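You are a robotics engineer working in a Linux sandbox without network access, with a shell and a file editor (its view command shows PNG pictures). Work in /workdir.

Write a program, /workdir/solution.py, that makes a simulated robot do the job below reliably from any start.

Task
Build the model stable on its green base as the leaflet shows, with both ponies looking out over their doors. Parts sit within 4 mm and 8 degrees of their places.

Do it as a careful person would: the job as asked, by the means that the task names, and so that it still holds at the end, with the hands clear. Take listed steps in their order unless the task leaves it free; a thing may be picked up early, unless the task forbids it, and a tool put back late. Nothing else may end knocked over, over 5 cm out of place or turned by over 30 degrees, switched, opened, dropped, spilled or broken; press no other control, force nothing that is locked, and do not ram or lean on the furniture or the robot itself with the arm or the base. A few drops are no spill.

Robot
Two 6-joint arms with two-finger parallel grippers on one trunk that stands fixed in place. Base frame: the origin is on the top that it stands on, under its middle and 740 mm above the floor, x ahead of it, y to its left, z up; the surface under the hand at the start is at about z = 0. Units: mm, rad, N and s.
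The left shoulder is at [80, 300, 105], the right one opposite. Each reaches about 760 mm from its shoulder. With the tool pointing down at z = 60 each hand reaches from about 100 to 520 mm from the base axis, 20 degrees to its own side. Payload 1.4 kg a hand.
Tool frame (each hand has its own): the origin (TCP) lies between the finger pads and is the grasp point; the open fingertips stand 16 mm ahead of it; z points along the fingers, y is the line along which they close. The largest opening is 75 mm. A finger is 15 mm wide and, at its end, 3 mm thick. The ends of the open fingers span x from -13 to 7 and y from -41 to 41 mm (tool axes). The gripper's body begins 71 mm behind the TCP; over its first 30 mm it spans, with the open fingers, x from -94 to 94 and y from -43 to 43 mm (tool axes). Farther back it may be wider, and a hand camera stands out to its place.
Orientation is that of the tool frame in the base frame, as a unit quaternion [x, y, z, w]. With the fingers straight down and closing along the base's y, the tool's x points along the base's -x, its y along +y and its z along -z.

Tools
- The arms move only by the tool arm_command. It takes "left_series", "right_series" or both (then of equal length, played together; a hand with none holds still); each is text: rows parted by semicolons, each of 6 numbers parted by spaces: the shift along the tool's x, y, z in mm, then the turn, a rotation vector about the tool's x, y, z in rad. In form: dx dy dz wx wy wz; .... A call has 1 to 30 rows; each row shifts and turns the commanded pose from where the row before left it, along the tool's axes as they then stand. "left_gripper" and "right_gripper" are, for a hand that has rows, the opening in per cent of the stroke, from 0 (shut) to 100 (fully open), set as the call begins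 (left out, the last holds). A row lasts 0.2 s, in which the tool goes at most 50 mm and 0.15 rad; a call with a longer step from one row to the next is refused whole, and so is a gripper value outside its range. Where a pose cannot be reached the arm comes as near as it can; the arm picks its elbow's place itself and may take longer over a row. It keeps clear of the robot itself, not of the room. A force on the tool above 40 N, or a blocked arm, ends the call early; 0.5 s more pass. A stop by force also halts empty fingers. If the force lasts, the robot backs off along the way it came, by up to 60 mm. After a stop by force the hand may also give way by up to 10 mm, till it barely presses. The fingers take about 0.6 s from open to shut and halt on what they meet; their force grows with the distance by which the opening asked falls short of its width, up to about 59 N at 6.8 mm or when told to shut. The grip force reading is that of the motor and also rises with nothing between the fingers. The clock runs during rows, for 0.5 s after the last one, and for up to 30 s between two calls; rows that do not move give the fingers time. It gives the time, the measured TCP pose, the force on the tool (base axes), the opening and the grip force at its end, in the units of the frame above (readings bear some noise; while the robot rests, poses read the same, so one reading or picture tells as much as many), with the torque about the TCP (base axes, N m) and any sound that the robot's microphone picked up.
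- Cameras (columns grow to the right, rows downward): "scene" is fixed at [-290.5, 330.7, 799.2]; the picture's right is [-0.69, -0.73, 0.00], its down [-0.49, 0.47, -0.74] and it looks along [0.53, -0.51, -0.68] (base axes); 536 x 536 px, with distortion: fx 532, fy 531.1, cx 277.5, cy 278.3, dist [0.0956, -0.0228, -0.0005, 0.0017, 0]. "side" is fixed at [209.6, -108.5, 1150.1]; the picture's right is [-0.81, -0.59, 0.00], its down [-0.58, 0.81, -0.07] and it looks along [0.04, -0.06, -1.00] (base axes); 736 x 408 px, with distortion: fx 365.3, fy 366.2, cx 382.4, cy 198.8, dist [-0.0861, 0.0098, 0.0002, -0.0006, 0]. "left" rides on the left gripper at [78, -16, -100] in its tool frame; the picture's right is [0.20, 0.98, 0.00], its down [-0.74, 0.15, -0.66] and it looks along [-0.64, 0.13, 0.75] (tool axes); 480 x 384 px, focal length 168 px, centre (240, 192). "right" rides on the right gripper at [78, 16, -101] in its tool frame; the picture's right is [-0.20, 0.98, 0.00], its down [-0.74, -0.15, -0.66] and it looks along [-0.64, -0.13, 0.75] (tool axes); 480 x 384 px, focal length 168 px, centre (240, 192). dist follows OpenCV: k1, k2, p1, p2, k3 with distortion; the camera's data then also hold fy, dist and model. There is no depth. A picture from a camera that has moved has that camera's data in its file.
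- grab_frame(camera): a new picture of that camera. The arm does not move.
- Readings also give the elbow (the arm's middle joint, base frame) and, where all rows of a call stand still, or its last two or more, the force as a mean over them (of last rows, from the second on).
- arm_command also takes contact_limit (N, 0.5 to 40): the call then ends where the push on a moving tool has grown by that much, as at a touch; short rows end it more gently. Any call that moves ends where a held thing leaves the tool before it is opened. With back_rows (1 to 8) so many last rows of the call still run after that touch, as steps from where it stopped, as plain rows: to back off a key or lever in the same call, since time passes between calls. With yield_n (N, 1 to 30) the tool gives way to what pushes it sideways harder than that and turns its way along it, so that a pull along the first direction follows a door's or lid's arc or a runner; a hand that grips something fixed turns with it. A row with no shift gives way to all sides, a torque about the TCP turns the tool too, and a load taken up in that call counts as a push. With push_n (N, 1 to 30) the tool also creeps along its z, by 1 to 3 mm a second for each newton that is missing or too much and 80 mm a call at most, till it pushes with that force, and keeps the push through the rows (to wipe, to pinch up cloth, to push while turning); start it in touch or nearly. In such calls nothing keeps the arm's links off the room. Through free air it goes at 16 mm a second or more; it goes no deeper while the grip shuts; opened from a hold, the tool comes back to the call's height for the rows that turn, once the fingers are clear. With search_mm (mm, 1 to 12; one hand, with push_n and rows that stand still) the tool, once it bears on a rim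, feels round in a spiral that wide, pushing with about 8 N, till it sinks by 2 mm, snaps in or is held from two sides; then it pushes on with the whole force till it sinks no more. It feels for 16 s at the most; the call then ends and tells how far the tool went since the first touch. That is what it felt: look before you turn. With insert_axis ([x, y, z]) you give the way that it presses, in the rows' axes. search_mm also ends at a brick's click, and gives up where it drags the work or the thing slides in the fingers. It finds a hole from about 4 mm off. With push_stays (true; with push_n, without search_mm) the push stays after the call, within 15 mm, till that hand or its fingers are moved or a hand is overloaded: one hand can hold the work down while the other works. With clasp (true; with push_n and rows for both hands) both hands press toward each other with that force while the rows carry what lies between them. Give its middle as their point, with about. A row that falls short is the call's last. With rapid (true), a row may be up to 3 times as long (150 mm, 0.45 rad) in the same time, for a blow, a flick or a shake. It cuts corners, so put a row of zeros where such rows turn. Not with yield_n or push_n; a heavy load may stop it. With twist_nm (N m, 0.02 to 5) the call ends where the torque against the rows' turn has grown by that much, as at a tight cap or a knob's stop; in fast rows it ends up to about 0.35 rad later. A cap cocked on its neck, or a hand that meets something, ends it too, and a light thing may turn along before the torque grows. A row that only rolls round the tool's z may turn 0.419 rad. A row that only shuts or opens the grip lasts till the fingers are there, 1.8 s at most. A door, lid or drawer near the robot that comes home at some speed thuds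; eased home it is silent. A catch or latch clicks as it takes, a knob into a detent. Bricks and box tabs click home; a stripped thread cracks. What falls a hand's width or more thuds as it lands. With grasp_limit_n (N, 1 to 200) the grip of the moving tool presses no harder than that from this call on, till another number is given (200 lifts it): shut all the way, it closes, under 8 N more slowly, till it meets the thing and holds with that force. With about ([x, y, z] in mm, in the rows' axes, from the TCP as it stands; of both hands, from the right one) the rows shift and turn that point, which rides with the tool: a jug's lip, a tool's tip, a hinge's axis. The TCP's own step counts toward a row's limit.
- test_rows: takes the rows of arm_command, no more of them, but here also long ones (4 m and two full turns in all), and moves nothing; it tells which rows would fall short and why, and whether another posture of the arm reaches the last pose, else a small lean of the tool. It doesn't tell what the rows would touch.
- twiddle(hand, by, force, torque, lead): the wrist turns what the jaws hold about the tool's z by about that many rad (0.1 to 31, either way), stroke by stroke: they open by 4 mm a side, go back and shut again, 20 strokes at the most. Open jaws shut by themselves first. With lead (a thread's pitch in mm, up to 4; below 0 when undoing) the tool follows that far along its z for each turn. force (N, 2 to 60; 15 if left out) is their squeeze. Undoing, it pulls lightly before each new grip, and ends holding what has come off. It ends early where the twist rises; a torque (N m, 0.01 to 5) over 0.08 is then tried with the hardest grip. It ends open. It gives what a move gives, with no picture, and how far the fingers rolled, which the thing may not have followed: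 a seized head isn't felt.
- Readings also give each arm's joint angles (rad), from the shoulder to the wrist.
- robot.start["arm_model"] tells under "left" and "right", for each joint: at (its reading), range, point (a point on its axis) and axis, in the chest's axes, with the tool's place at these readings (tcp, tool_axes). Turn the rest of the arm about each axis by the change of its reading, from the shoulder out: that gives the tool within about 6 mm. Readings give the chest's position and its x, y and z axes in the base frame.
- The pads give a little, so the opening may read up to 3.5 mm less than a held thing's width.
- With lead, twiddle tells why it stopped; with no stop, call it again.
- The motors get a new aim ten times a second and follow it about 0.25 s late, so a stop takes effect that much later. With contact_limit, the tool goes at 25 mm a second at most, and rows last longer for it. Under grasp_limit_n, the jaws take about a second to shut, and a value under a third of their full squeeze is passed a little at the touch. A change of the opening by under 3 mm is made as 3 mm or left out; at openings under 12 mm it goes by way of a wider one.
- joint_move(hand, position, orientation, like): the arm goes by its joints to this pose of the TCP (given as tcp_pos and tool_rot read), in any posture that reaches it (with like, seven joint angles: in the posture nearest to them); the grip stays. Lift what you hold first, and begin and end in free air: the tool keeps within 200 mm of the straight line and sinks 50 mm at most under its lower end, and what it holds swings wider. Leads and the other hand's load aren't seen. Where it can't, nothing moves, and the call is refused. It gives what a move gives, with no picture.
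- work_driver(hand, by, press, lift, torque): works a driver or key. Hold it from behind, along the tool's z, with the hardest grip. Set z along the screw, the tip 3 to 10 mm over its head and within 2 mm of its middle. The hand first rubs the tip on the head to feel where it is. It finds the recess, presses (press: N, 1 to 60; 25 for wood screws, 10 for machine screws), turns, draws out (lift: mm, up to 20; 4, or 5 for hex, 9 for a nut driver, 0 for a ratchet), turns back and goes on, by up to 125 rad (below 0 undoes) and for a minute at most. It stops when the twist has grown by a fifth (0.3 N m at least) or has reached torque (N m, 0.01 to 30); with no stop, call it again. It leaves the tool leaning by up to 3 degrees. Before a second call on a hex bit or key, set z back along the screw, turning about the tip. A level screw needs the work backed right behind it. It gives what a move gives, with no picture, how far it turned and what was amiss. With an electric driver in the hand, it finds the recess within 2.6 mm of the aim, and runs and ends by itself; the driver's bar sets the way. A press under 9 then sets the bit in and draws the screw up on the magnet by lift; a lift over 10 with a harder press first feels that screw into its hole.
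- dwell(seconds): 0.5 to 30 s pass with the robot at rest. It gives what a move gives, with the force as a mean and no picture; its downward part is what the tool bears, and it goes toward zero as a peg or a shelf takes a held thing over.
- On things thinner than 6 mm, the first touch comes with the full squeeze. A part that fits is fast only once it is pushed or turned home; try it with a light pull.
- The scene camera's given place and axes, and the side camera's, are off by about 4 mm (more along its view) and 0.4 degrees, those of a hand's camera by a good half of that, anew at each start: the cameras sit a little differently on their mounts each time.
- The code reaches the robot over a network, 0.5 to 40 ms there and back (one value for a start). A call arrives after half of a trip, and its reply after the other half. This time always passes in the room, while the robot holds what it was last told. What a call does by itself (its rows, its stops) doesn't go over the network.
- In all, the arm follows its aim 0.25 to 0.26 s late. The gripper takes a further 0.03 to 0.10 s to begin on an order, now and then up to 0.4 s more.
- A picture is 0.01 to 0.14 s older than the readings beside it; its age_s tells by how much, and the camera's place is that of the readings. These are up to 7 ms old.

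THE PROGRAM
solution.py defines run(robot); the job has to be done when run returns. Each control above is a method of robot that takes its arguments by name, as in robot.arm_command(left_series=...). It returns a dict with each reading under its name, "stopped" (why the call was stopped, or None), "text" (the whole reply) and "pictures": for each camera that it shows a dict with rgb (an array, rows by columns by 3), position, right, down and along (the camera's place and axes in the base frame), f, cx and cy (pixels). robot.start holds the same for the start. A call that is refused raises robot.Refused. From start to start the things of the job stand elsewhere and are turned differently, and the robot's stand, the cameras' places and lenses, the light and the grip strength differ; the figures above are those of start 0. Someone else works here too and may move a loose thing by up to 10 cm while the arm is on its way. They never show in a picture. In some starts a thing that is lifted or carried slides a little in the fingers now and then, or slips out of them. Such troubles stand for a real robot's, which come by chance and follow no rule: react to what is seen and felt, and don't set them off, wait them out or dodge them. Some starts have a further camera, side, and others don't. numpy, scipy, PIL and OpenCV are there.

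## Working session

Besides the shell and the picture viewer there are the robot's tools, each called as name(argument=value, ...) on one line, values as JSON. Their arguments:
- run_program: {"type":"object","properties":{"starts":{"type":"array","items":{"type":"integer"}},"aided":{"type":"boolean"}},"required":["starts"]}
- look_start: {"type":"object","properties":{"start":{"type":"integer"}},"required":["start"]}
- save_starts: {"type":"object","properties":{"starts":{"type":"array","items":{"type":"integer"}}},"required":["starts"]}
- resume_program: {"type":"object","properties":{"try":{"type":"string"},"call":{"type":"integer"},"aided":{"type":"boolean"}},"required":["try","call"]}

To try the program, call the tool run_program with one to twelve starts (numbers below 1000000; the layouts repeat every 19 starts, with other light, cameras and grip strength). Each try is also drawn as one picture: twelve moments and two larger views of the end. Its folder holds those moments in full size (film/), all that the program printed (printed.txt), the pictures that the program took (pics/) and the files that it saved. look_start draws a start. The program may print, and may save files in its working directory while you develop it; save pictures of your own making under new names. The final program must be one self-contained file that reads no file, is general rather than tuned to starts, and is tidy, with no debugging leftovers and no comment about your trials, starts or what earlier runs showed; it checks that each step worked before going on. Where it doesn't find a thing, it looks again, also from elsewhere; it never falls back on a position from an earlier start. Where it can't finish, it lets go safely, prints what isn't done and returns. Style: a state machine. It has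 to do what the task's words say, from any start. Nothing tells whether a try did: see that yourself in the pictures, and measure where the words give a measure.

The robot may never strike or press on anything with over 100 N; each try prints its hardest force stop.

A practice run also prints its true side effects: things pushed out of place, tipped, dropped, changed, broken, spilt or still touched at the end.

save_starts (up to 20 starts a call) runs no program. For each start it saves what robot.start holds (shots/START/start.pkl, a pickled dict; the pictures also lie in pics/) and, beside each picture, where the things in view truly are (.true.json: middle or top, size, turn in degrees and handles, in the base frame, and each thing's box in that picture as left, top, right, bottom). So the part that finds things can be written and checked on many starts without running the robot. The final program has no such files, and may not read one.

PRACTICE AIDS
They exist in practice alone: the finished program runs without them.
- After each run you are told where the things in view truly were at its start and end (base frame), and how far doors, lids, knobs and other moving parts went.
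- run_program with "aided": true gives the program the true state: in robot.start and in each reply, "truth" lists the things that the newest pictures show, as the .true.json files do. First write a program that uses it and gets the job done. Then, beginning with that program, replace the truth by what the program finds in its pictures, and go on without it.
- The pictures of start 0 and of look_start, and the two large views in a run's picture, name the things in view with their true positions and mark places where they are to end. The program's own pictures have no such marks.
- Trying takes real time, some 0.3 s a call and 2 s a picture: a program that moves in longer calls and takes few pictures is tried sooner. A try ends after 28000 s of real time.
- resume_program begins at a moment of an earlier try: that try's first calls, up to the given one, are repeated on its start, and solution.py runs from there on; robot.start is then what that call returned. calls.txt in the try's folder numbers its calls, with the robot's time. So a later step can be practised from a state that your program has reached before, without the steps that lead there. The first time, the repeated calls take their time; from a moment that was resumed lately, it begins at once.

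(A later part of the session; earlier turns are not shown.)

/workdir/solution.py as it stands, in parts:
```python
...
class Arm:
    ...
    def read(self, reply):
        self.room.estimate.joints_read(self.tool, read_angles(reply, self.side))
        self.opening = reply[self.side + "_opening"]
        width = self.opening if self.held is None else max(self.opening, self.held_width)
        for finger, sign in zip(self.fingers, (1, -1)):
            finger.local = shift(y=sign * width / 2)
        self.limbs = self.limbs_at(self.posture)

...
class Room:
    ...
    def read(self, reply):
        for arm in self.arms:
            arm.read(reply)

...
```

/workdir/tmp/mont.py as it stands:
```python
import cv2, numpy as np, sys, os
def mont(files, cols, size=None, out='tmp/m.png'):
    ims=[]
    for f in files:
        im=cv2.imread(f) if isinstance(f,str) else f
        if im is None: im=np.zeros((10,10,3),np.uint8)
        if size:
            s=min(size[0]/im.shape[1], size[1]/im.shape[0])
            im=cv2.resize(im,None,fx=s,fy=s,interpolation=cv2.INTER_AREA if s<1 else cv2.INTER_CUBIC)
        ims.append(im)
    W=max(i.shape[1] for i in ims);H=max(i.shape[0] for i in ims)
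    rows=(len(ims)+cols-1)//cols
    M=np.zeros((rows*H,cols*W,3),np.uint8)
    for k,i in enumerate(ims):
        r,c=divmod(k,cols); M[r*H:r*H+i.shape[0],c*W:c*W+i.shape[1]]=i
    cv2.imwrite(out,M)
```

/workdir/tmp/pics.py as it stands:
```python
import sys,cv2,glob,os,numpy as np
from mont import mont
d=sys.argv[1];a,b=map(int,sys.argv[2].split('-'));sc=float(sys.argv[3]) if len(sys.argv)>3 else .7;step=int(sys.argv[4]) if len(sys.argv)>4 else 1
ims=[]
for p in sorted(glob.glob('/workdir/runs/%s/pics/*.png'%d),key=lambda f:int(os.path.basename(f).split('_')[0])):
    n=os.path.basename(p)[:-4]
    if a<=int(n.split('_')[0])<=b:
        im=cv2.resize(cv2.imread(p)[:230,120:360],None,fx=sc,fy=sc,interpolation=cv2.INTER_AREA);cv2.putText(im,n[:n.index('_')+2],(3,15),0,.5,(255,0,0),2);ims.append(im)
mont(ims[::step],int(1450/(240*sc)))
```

View /workdir/tmp/e0.png

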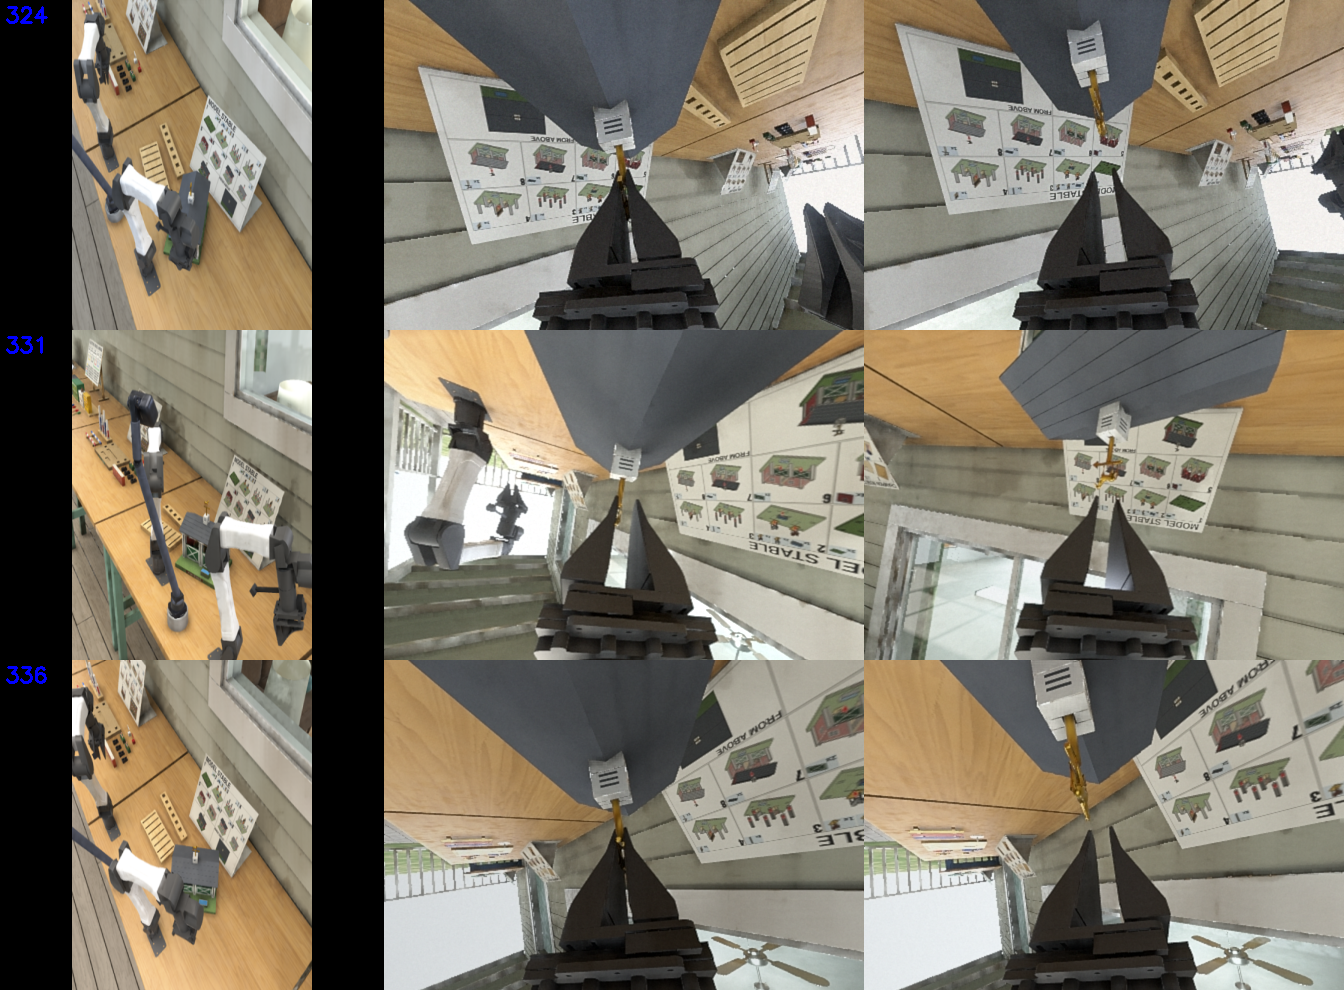

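View /workdir/tmp/e1.png

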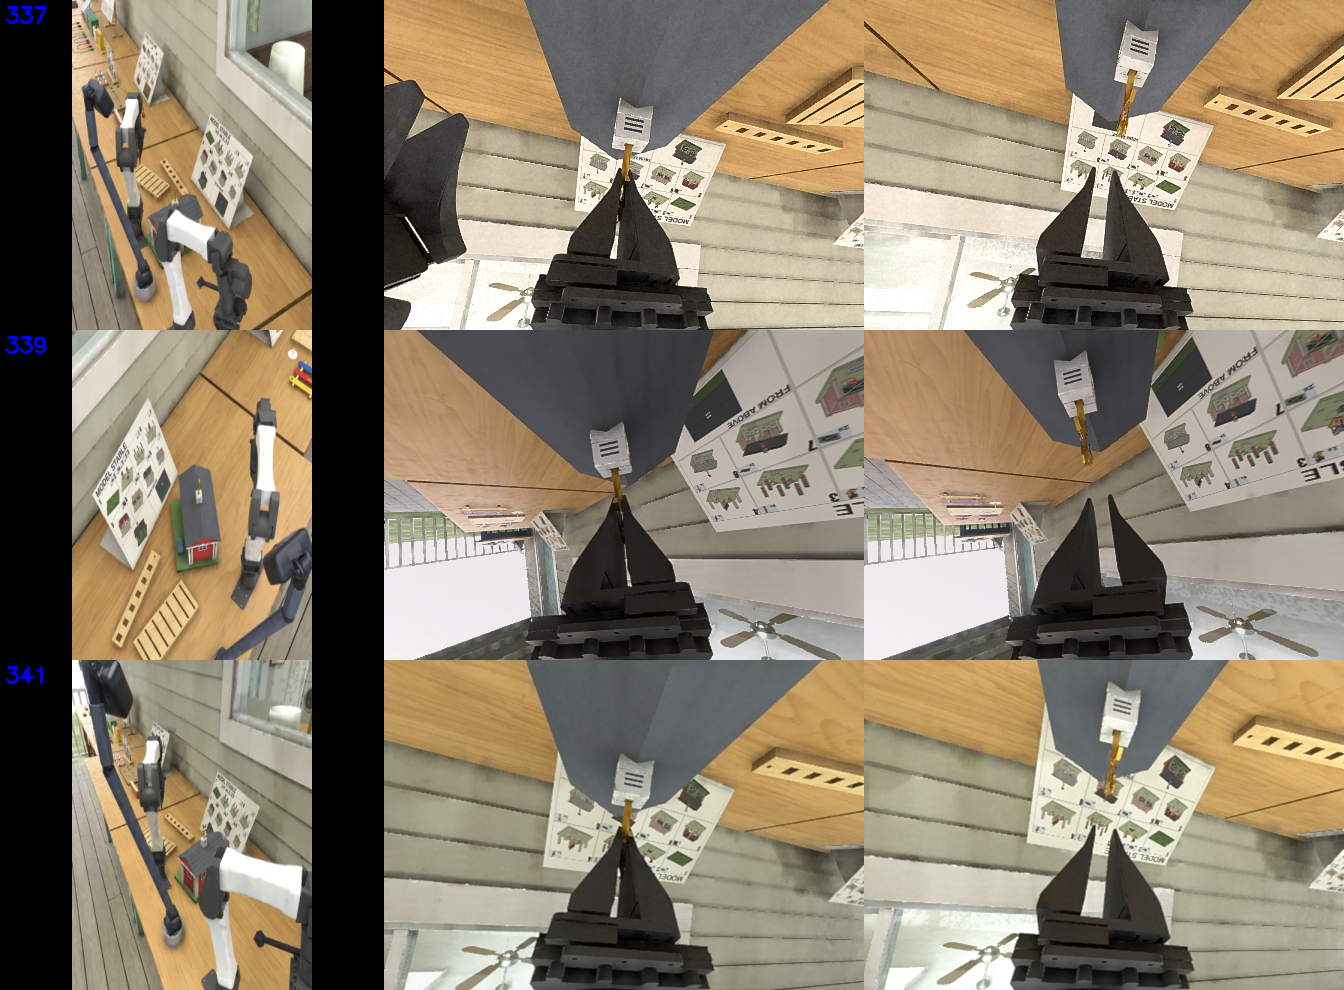

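View /workdir/tmp/m.png

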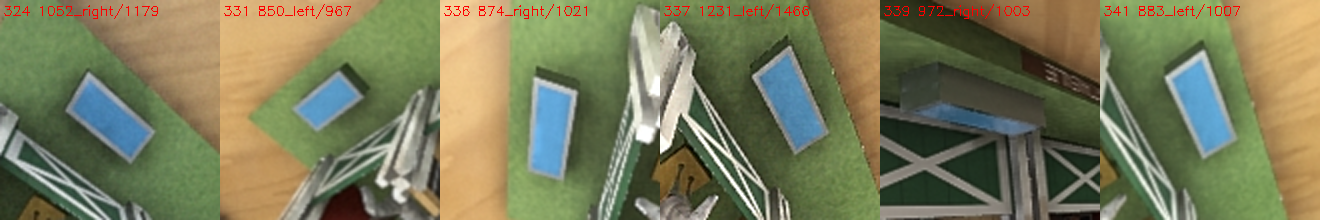

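View /workdir/runs/045_start337/film.png

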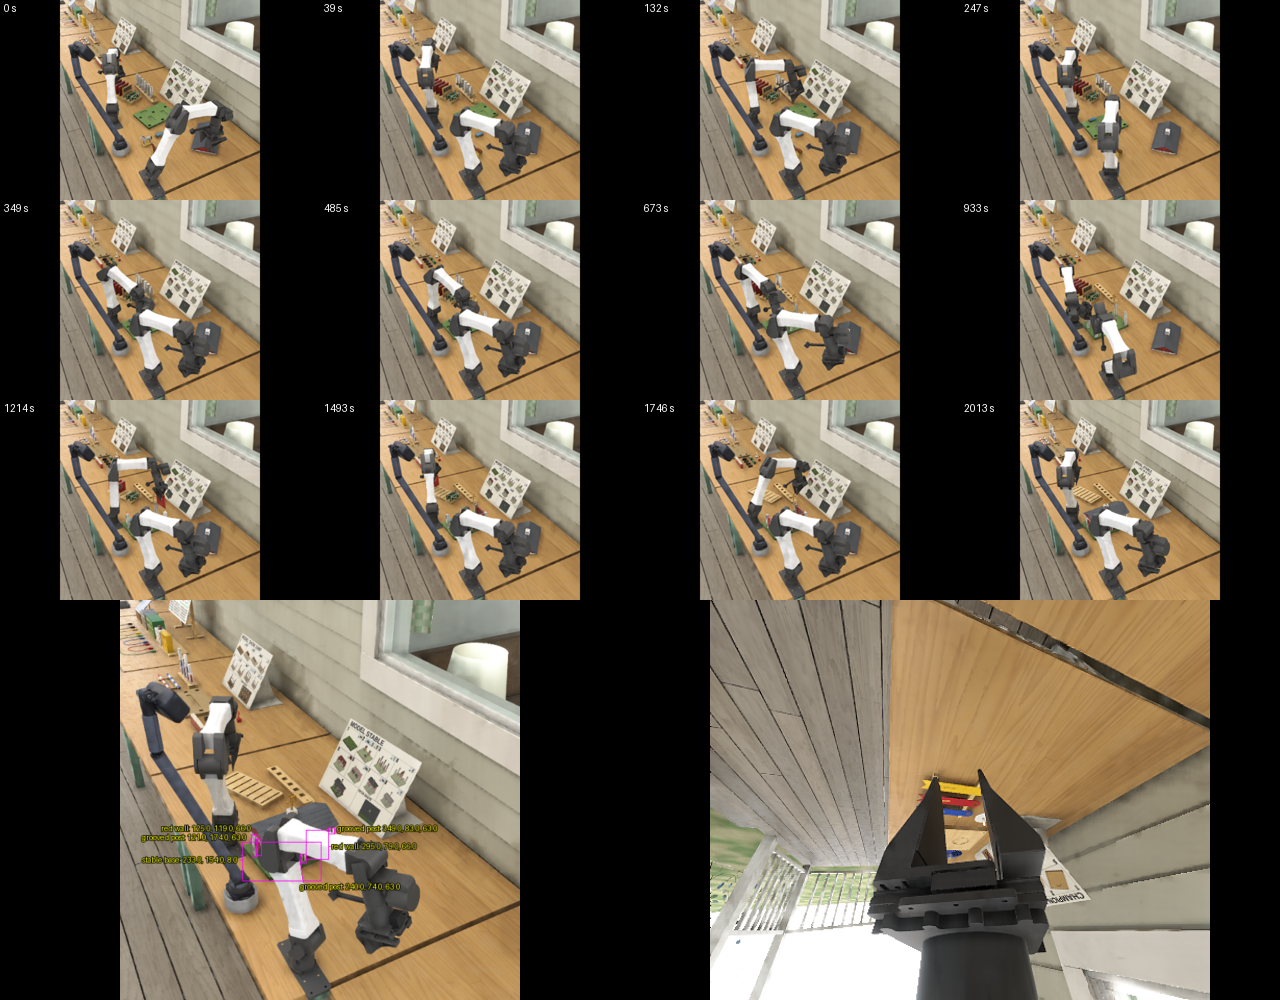

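```bash
cd /workdir; head -5 runs/045_start337/calls.txt | cut -c1-300; echo ...; for d in runs/04[345]_start*; do echo "$d calls $(wc -l < $d/calls.txt) | $(grep -ciE 'thud|slip|left the|leaves|crack|refus' $d/calls.txt) flagged | $(cat $d/printed.txt | tr '\n' ' ')"; done; cat runs/04[345]_start*/calls.txt | sed -E 's/[-0-9.]+/N/g' | cut -c1-110 | sort | uniq -c | sort -rn | head -20; ./r tmp/pics.py 045_start337 1130-1330 0.9 5
```

```text
1 4.4 s arm_command
2 6.0 s arm_command
3 8.5 s arm_command
4 10.0 s arm_command
5 13.6 s arm_command
...
runs/043_start326 calls 1238 | 0 flagged | The stable is built. 
runs/043_start327 calls 1030 | 0 flagged | The stable is built. 
runs/043_start330 calls 1175 | 0 flagged | The stable is built. 
runs/043_start333 calls 954 | 0 flagged | The stable is built. 
runs/043_start334 calls 1258 | 0 flagged | The stable is built. 
runs/043_start340 calls 915 | 0 flagged | The stable is built. 
runs/044_start323 calls 1177 | 0 flagged | The stable is built. 
runs/044_start325 calls 927 | 0 flagged | The stable is built. 
runs/044_start328 calls 841 | 0 flagged | The stable is built. 
runs/044_start329 calls 1072 | 0 flagged | The stable is built. 
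runs/044_start332 calls 1223 | 0 flagged | The stable is built. 
runs/044_start335 calls 992 | 0 flagged | The stable is built. 
runs/045_start324 calls 1124 | 0 flagged | The stable is built. 
runs/045_start331 calls 915 | 0 flagged | The stable is built. 
runs/045_start336 calls 967 | 0 flagged | The stable is built. 
runs/045_start337 calls 1409 | 0 flagged | The stable is built. 
runs/045_start339 calls 949 | 0 flagged | The stable is built. 
runs/045_start341 calls 954 | 0 flagged | The stable is built. 
  10315 N N s arm_command
   8805 N N s grab_frame
```

View /workdir/tmp/m.png

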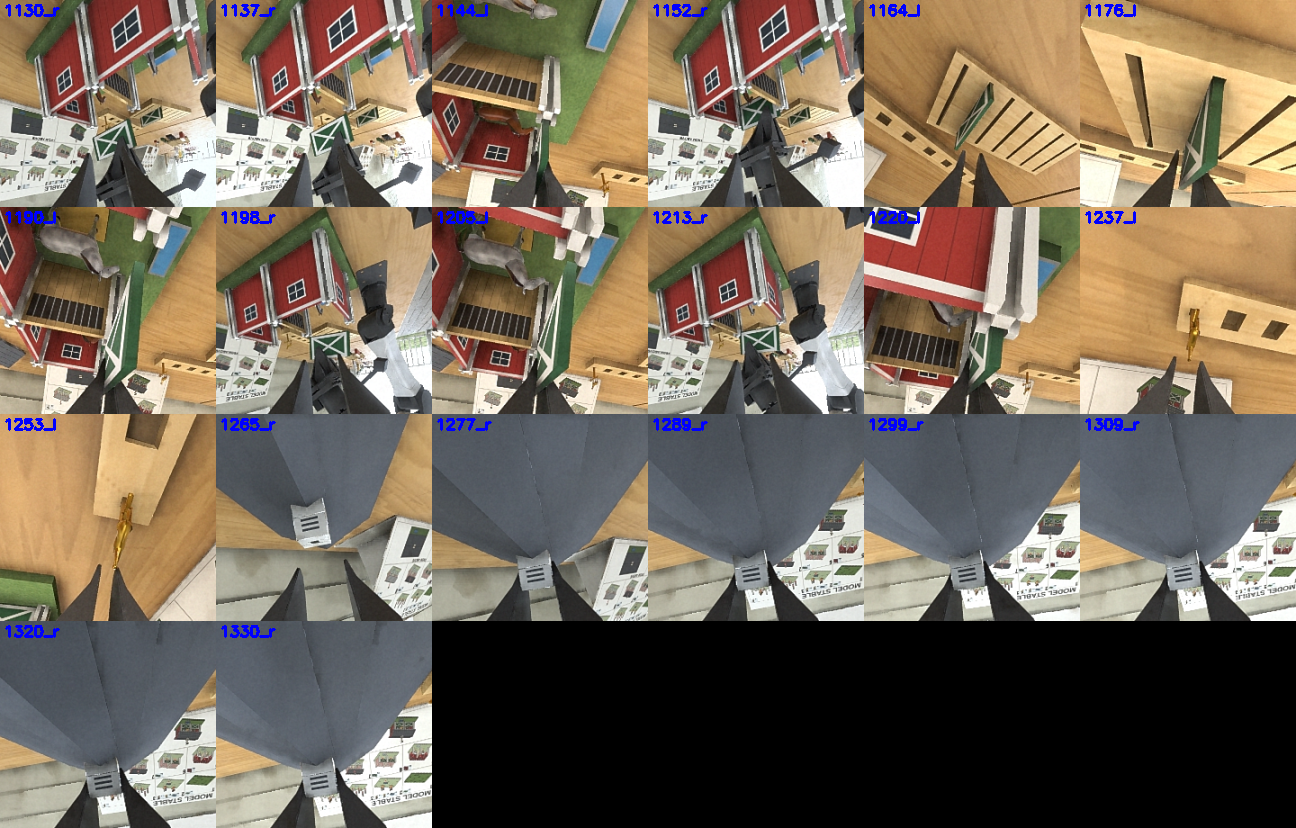

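```bash
cd /workdir; md5sum solution.py runs/04[345]_start*/solution.py | cut -c1-32 | sort | uniq -c; wc -l solution.py; grep -nE '^(import|from) ' solution.py; grep -nE 'truth|open\(|pickle|imread|imwrite|np\.(load|save)|TODO|debug|/workdir|print\(' solution.py; python -c "import ast;ast.parse(open('solution.py').read());print('parses')"
```

```text
     19 718fa2d970b65a885aa191ab883ce57f
2509 solution.py
5:import contextlib
6:import functools
7:import itertools
9:import cv2
10:import numpy as np
11:from scipy.linalg import expm
12:from scipy.spatial import ConvexHull
13:from scipy.spatial.transform import Rotation
2505:        print(f"Not in place: {', '.join(missing)} ({self.troubles[-1]})." if missing else "The stable is built.")
parses
```

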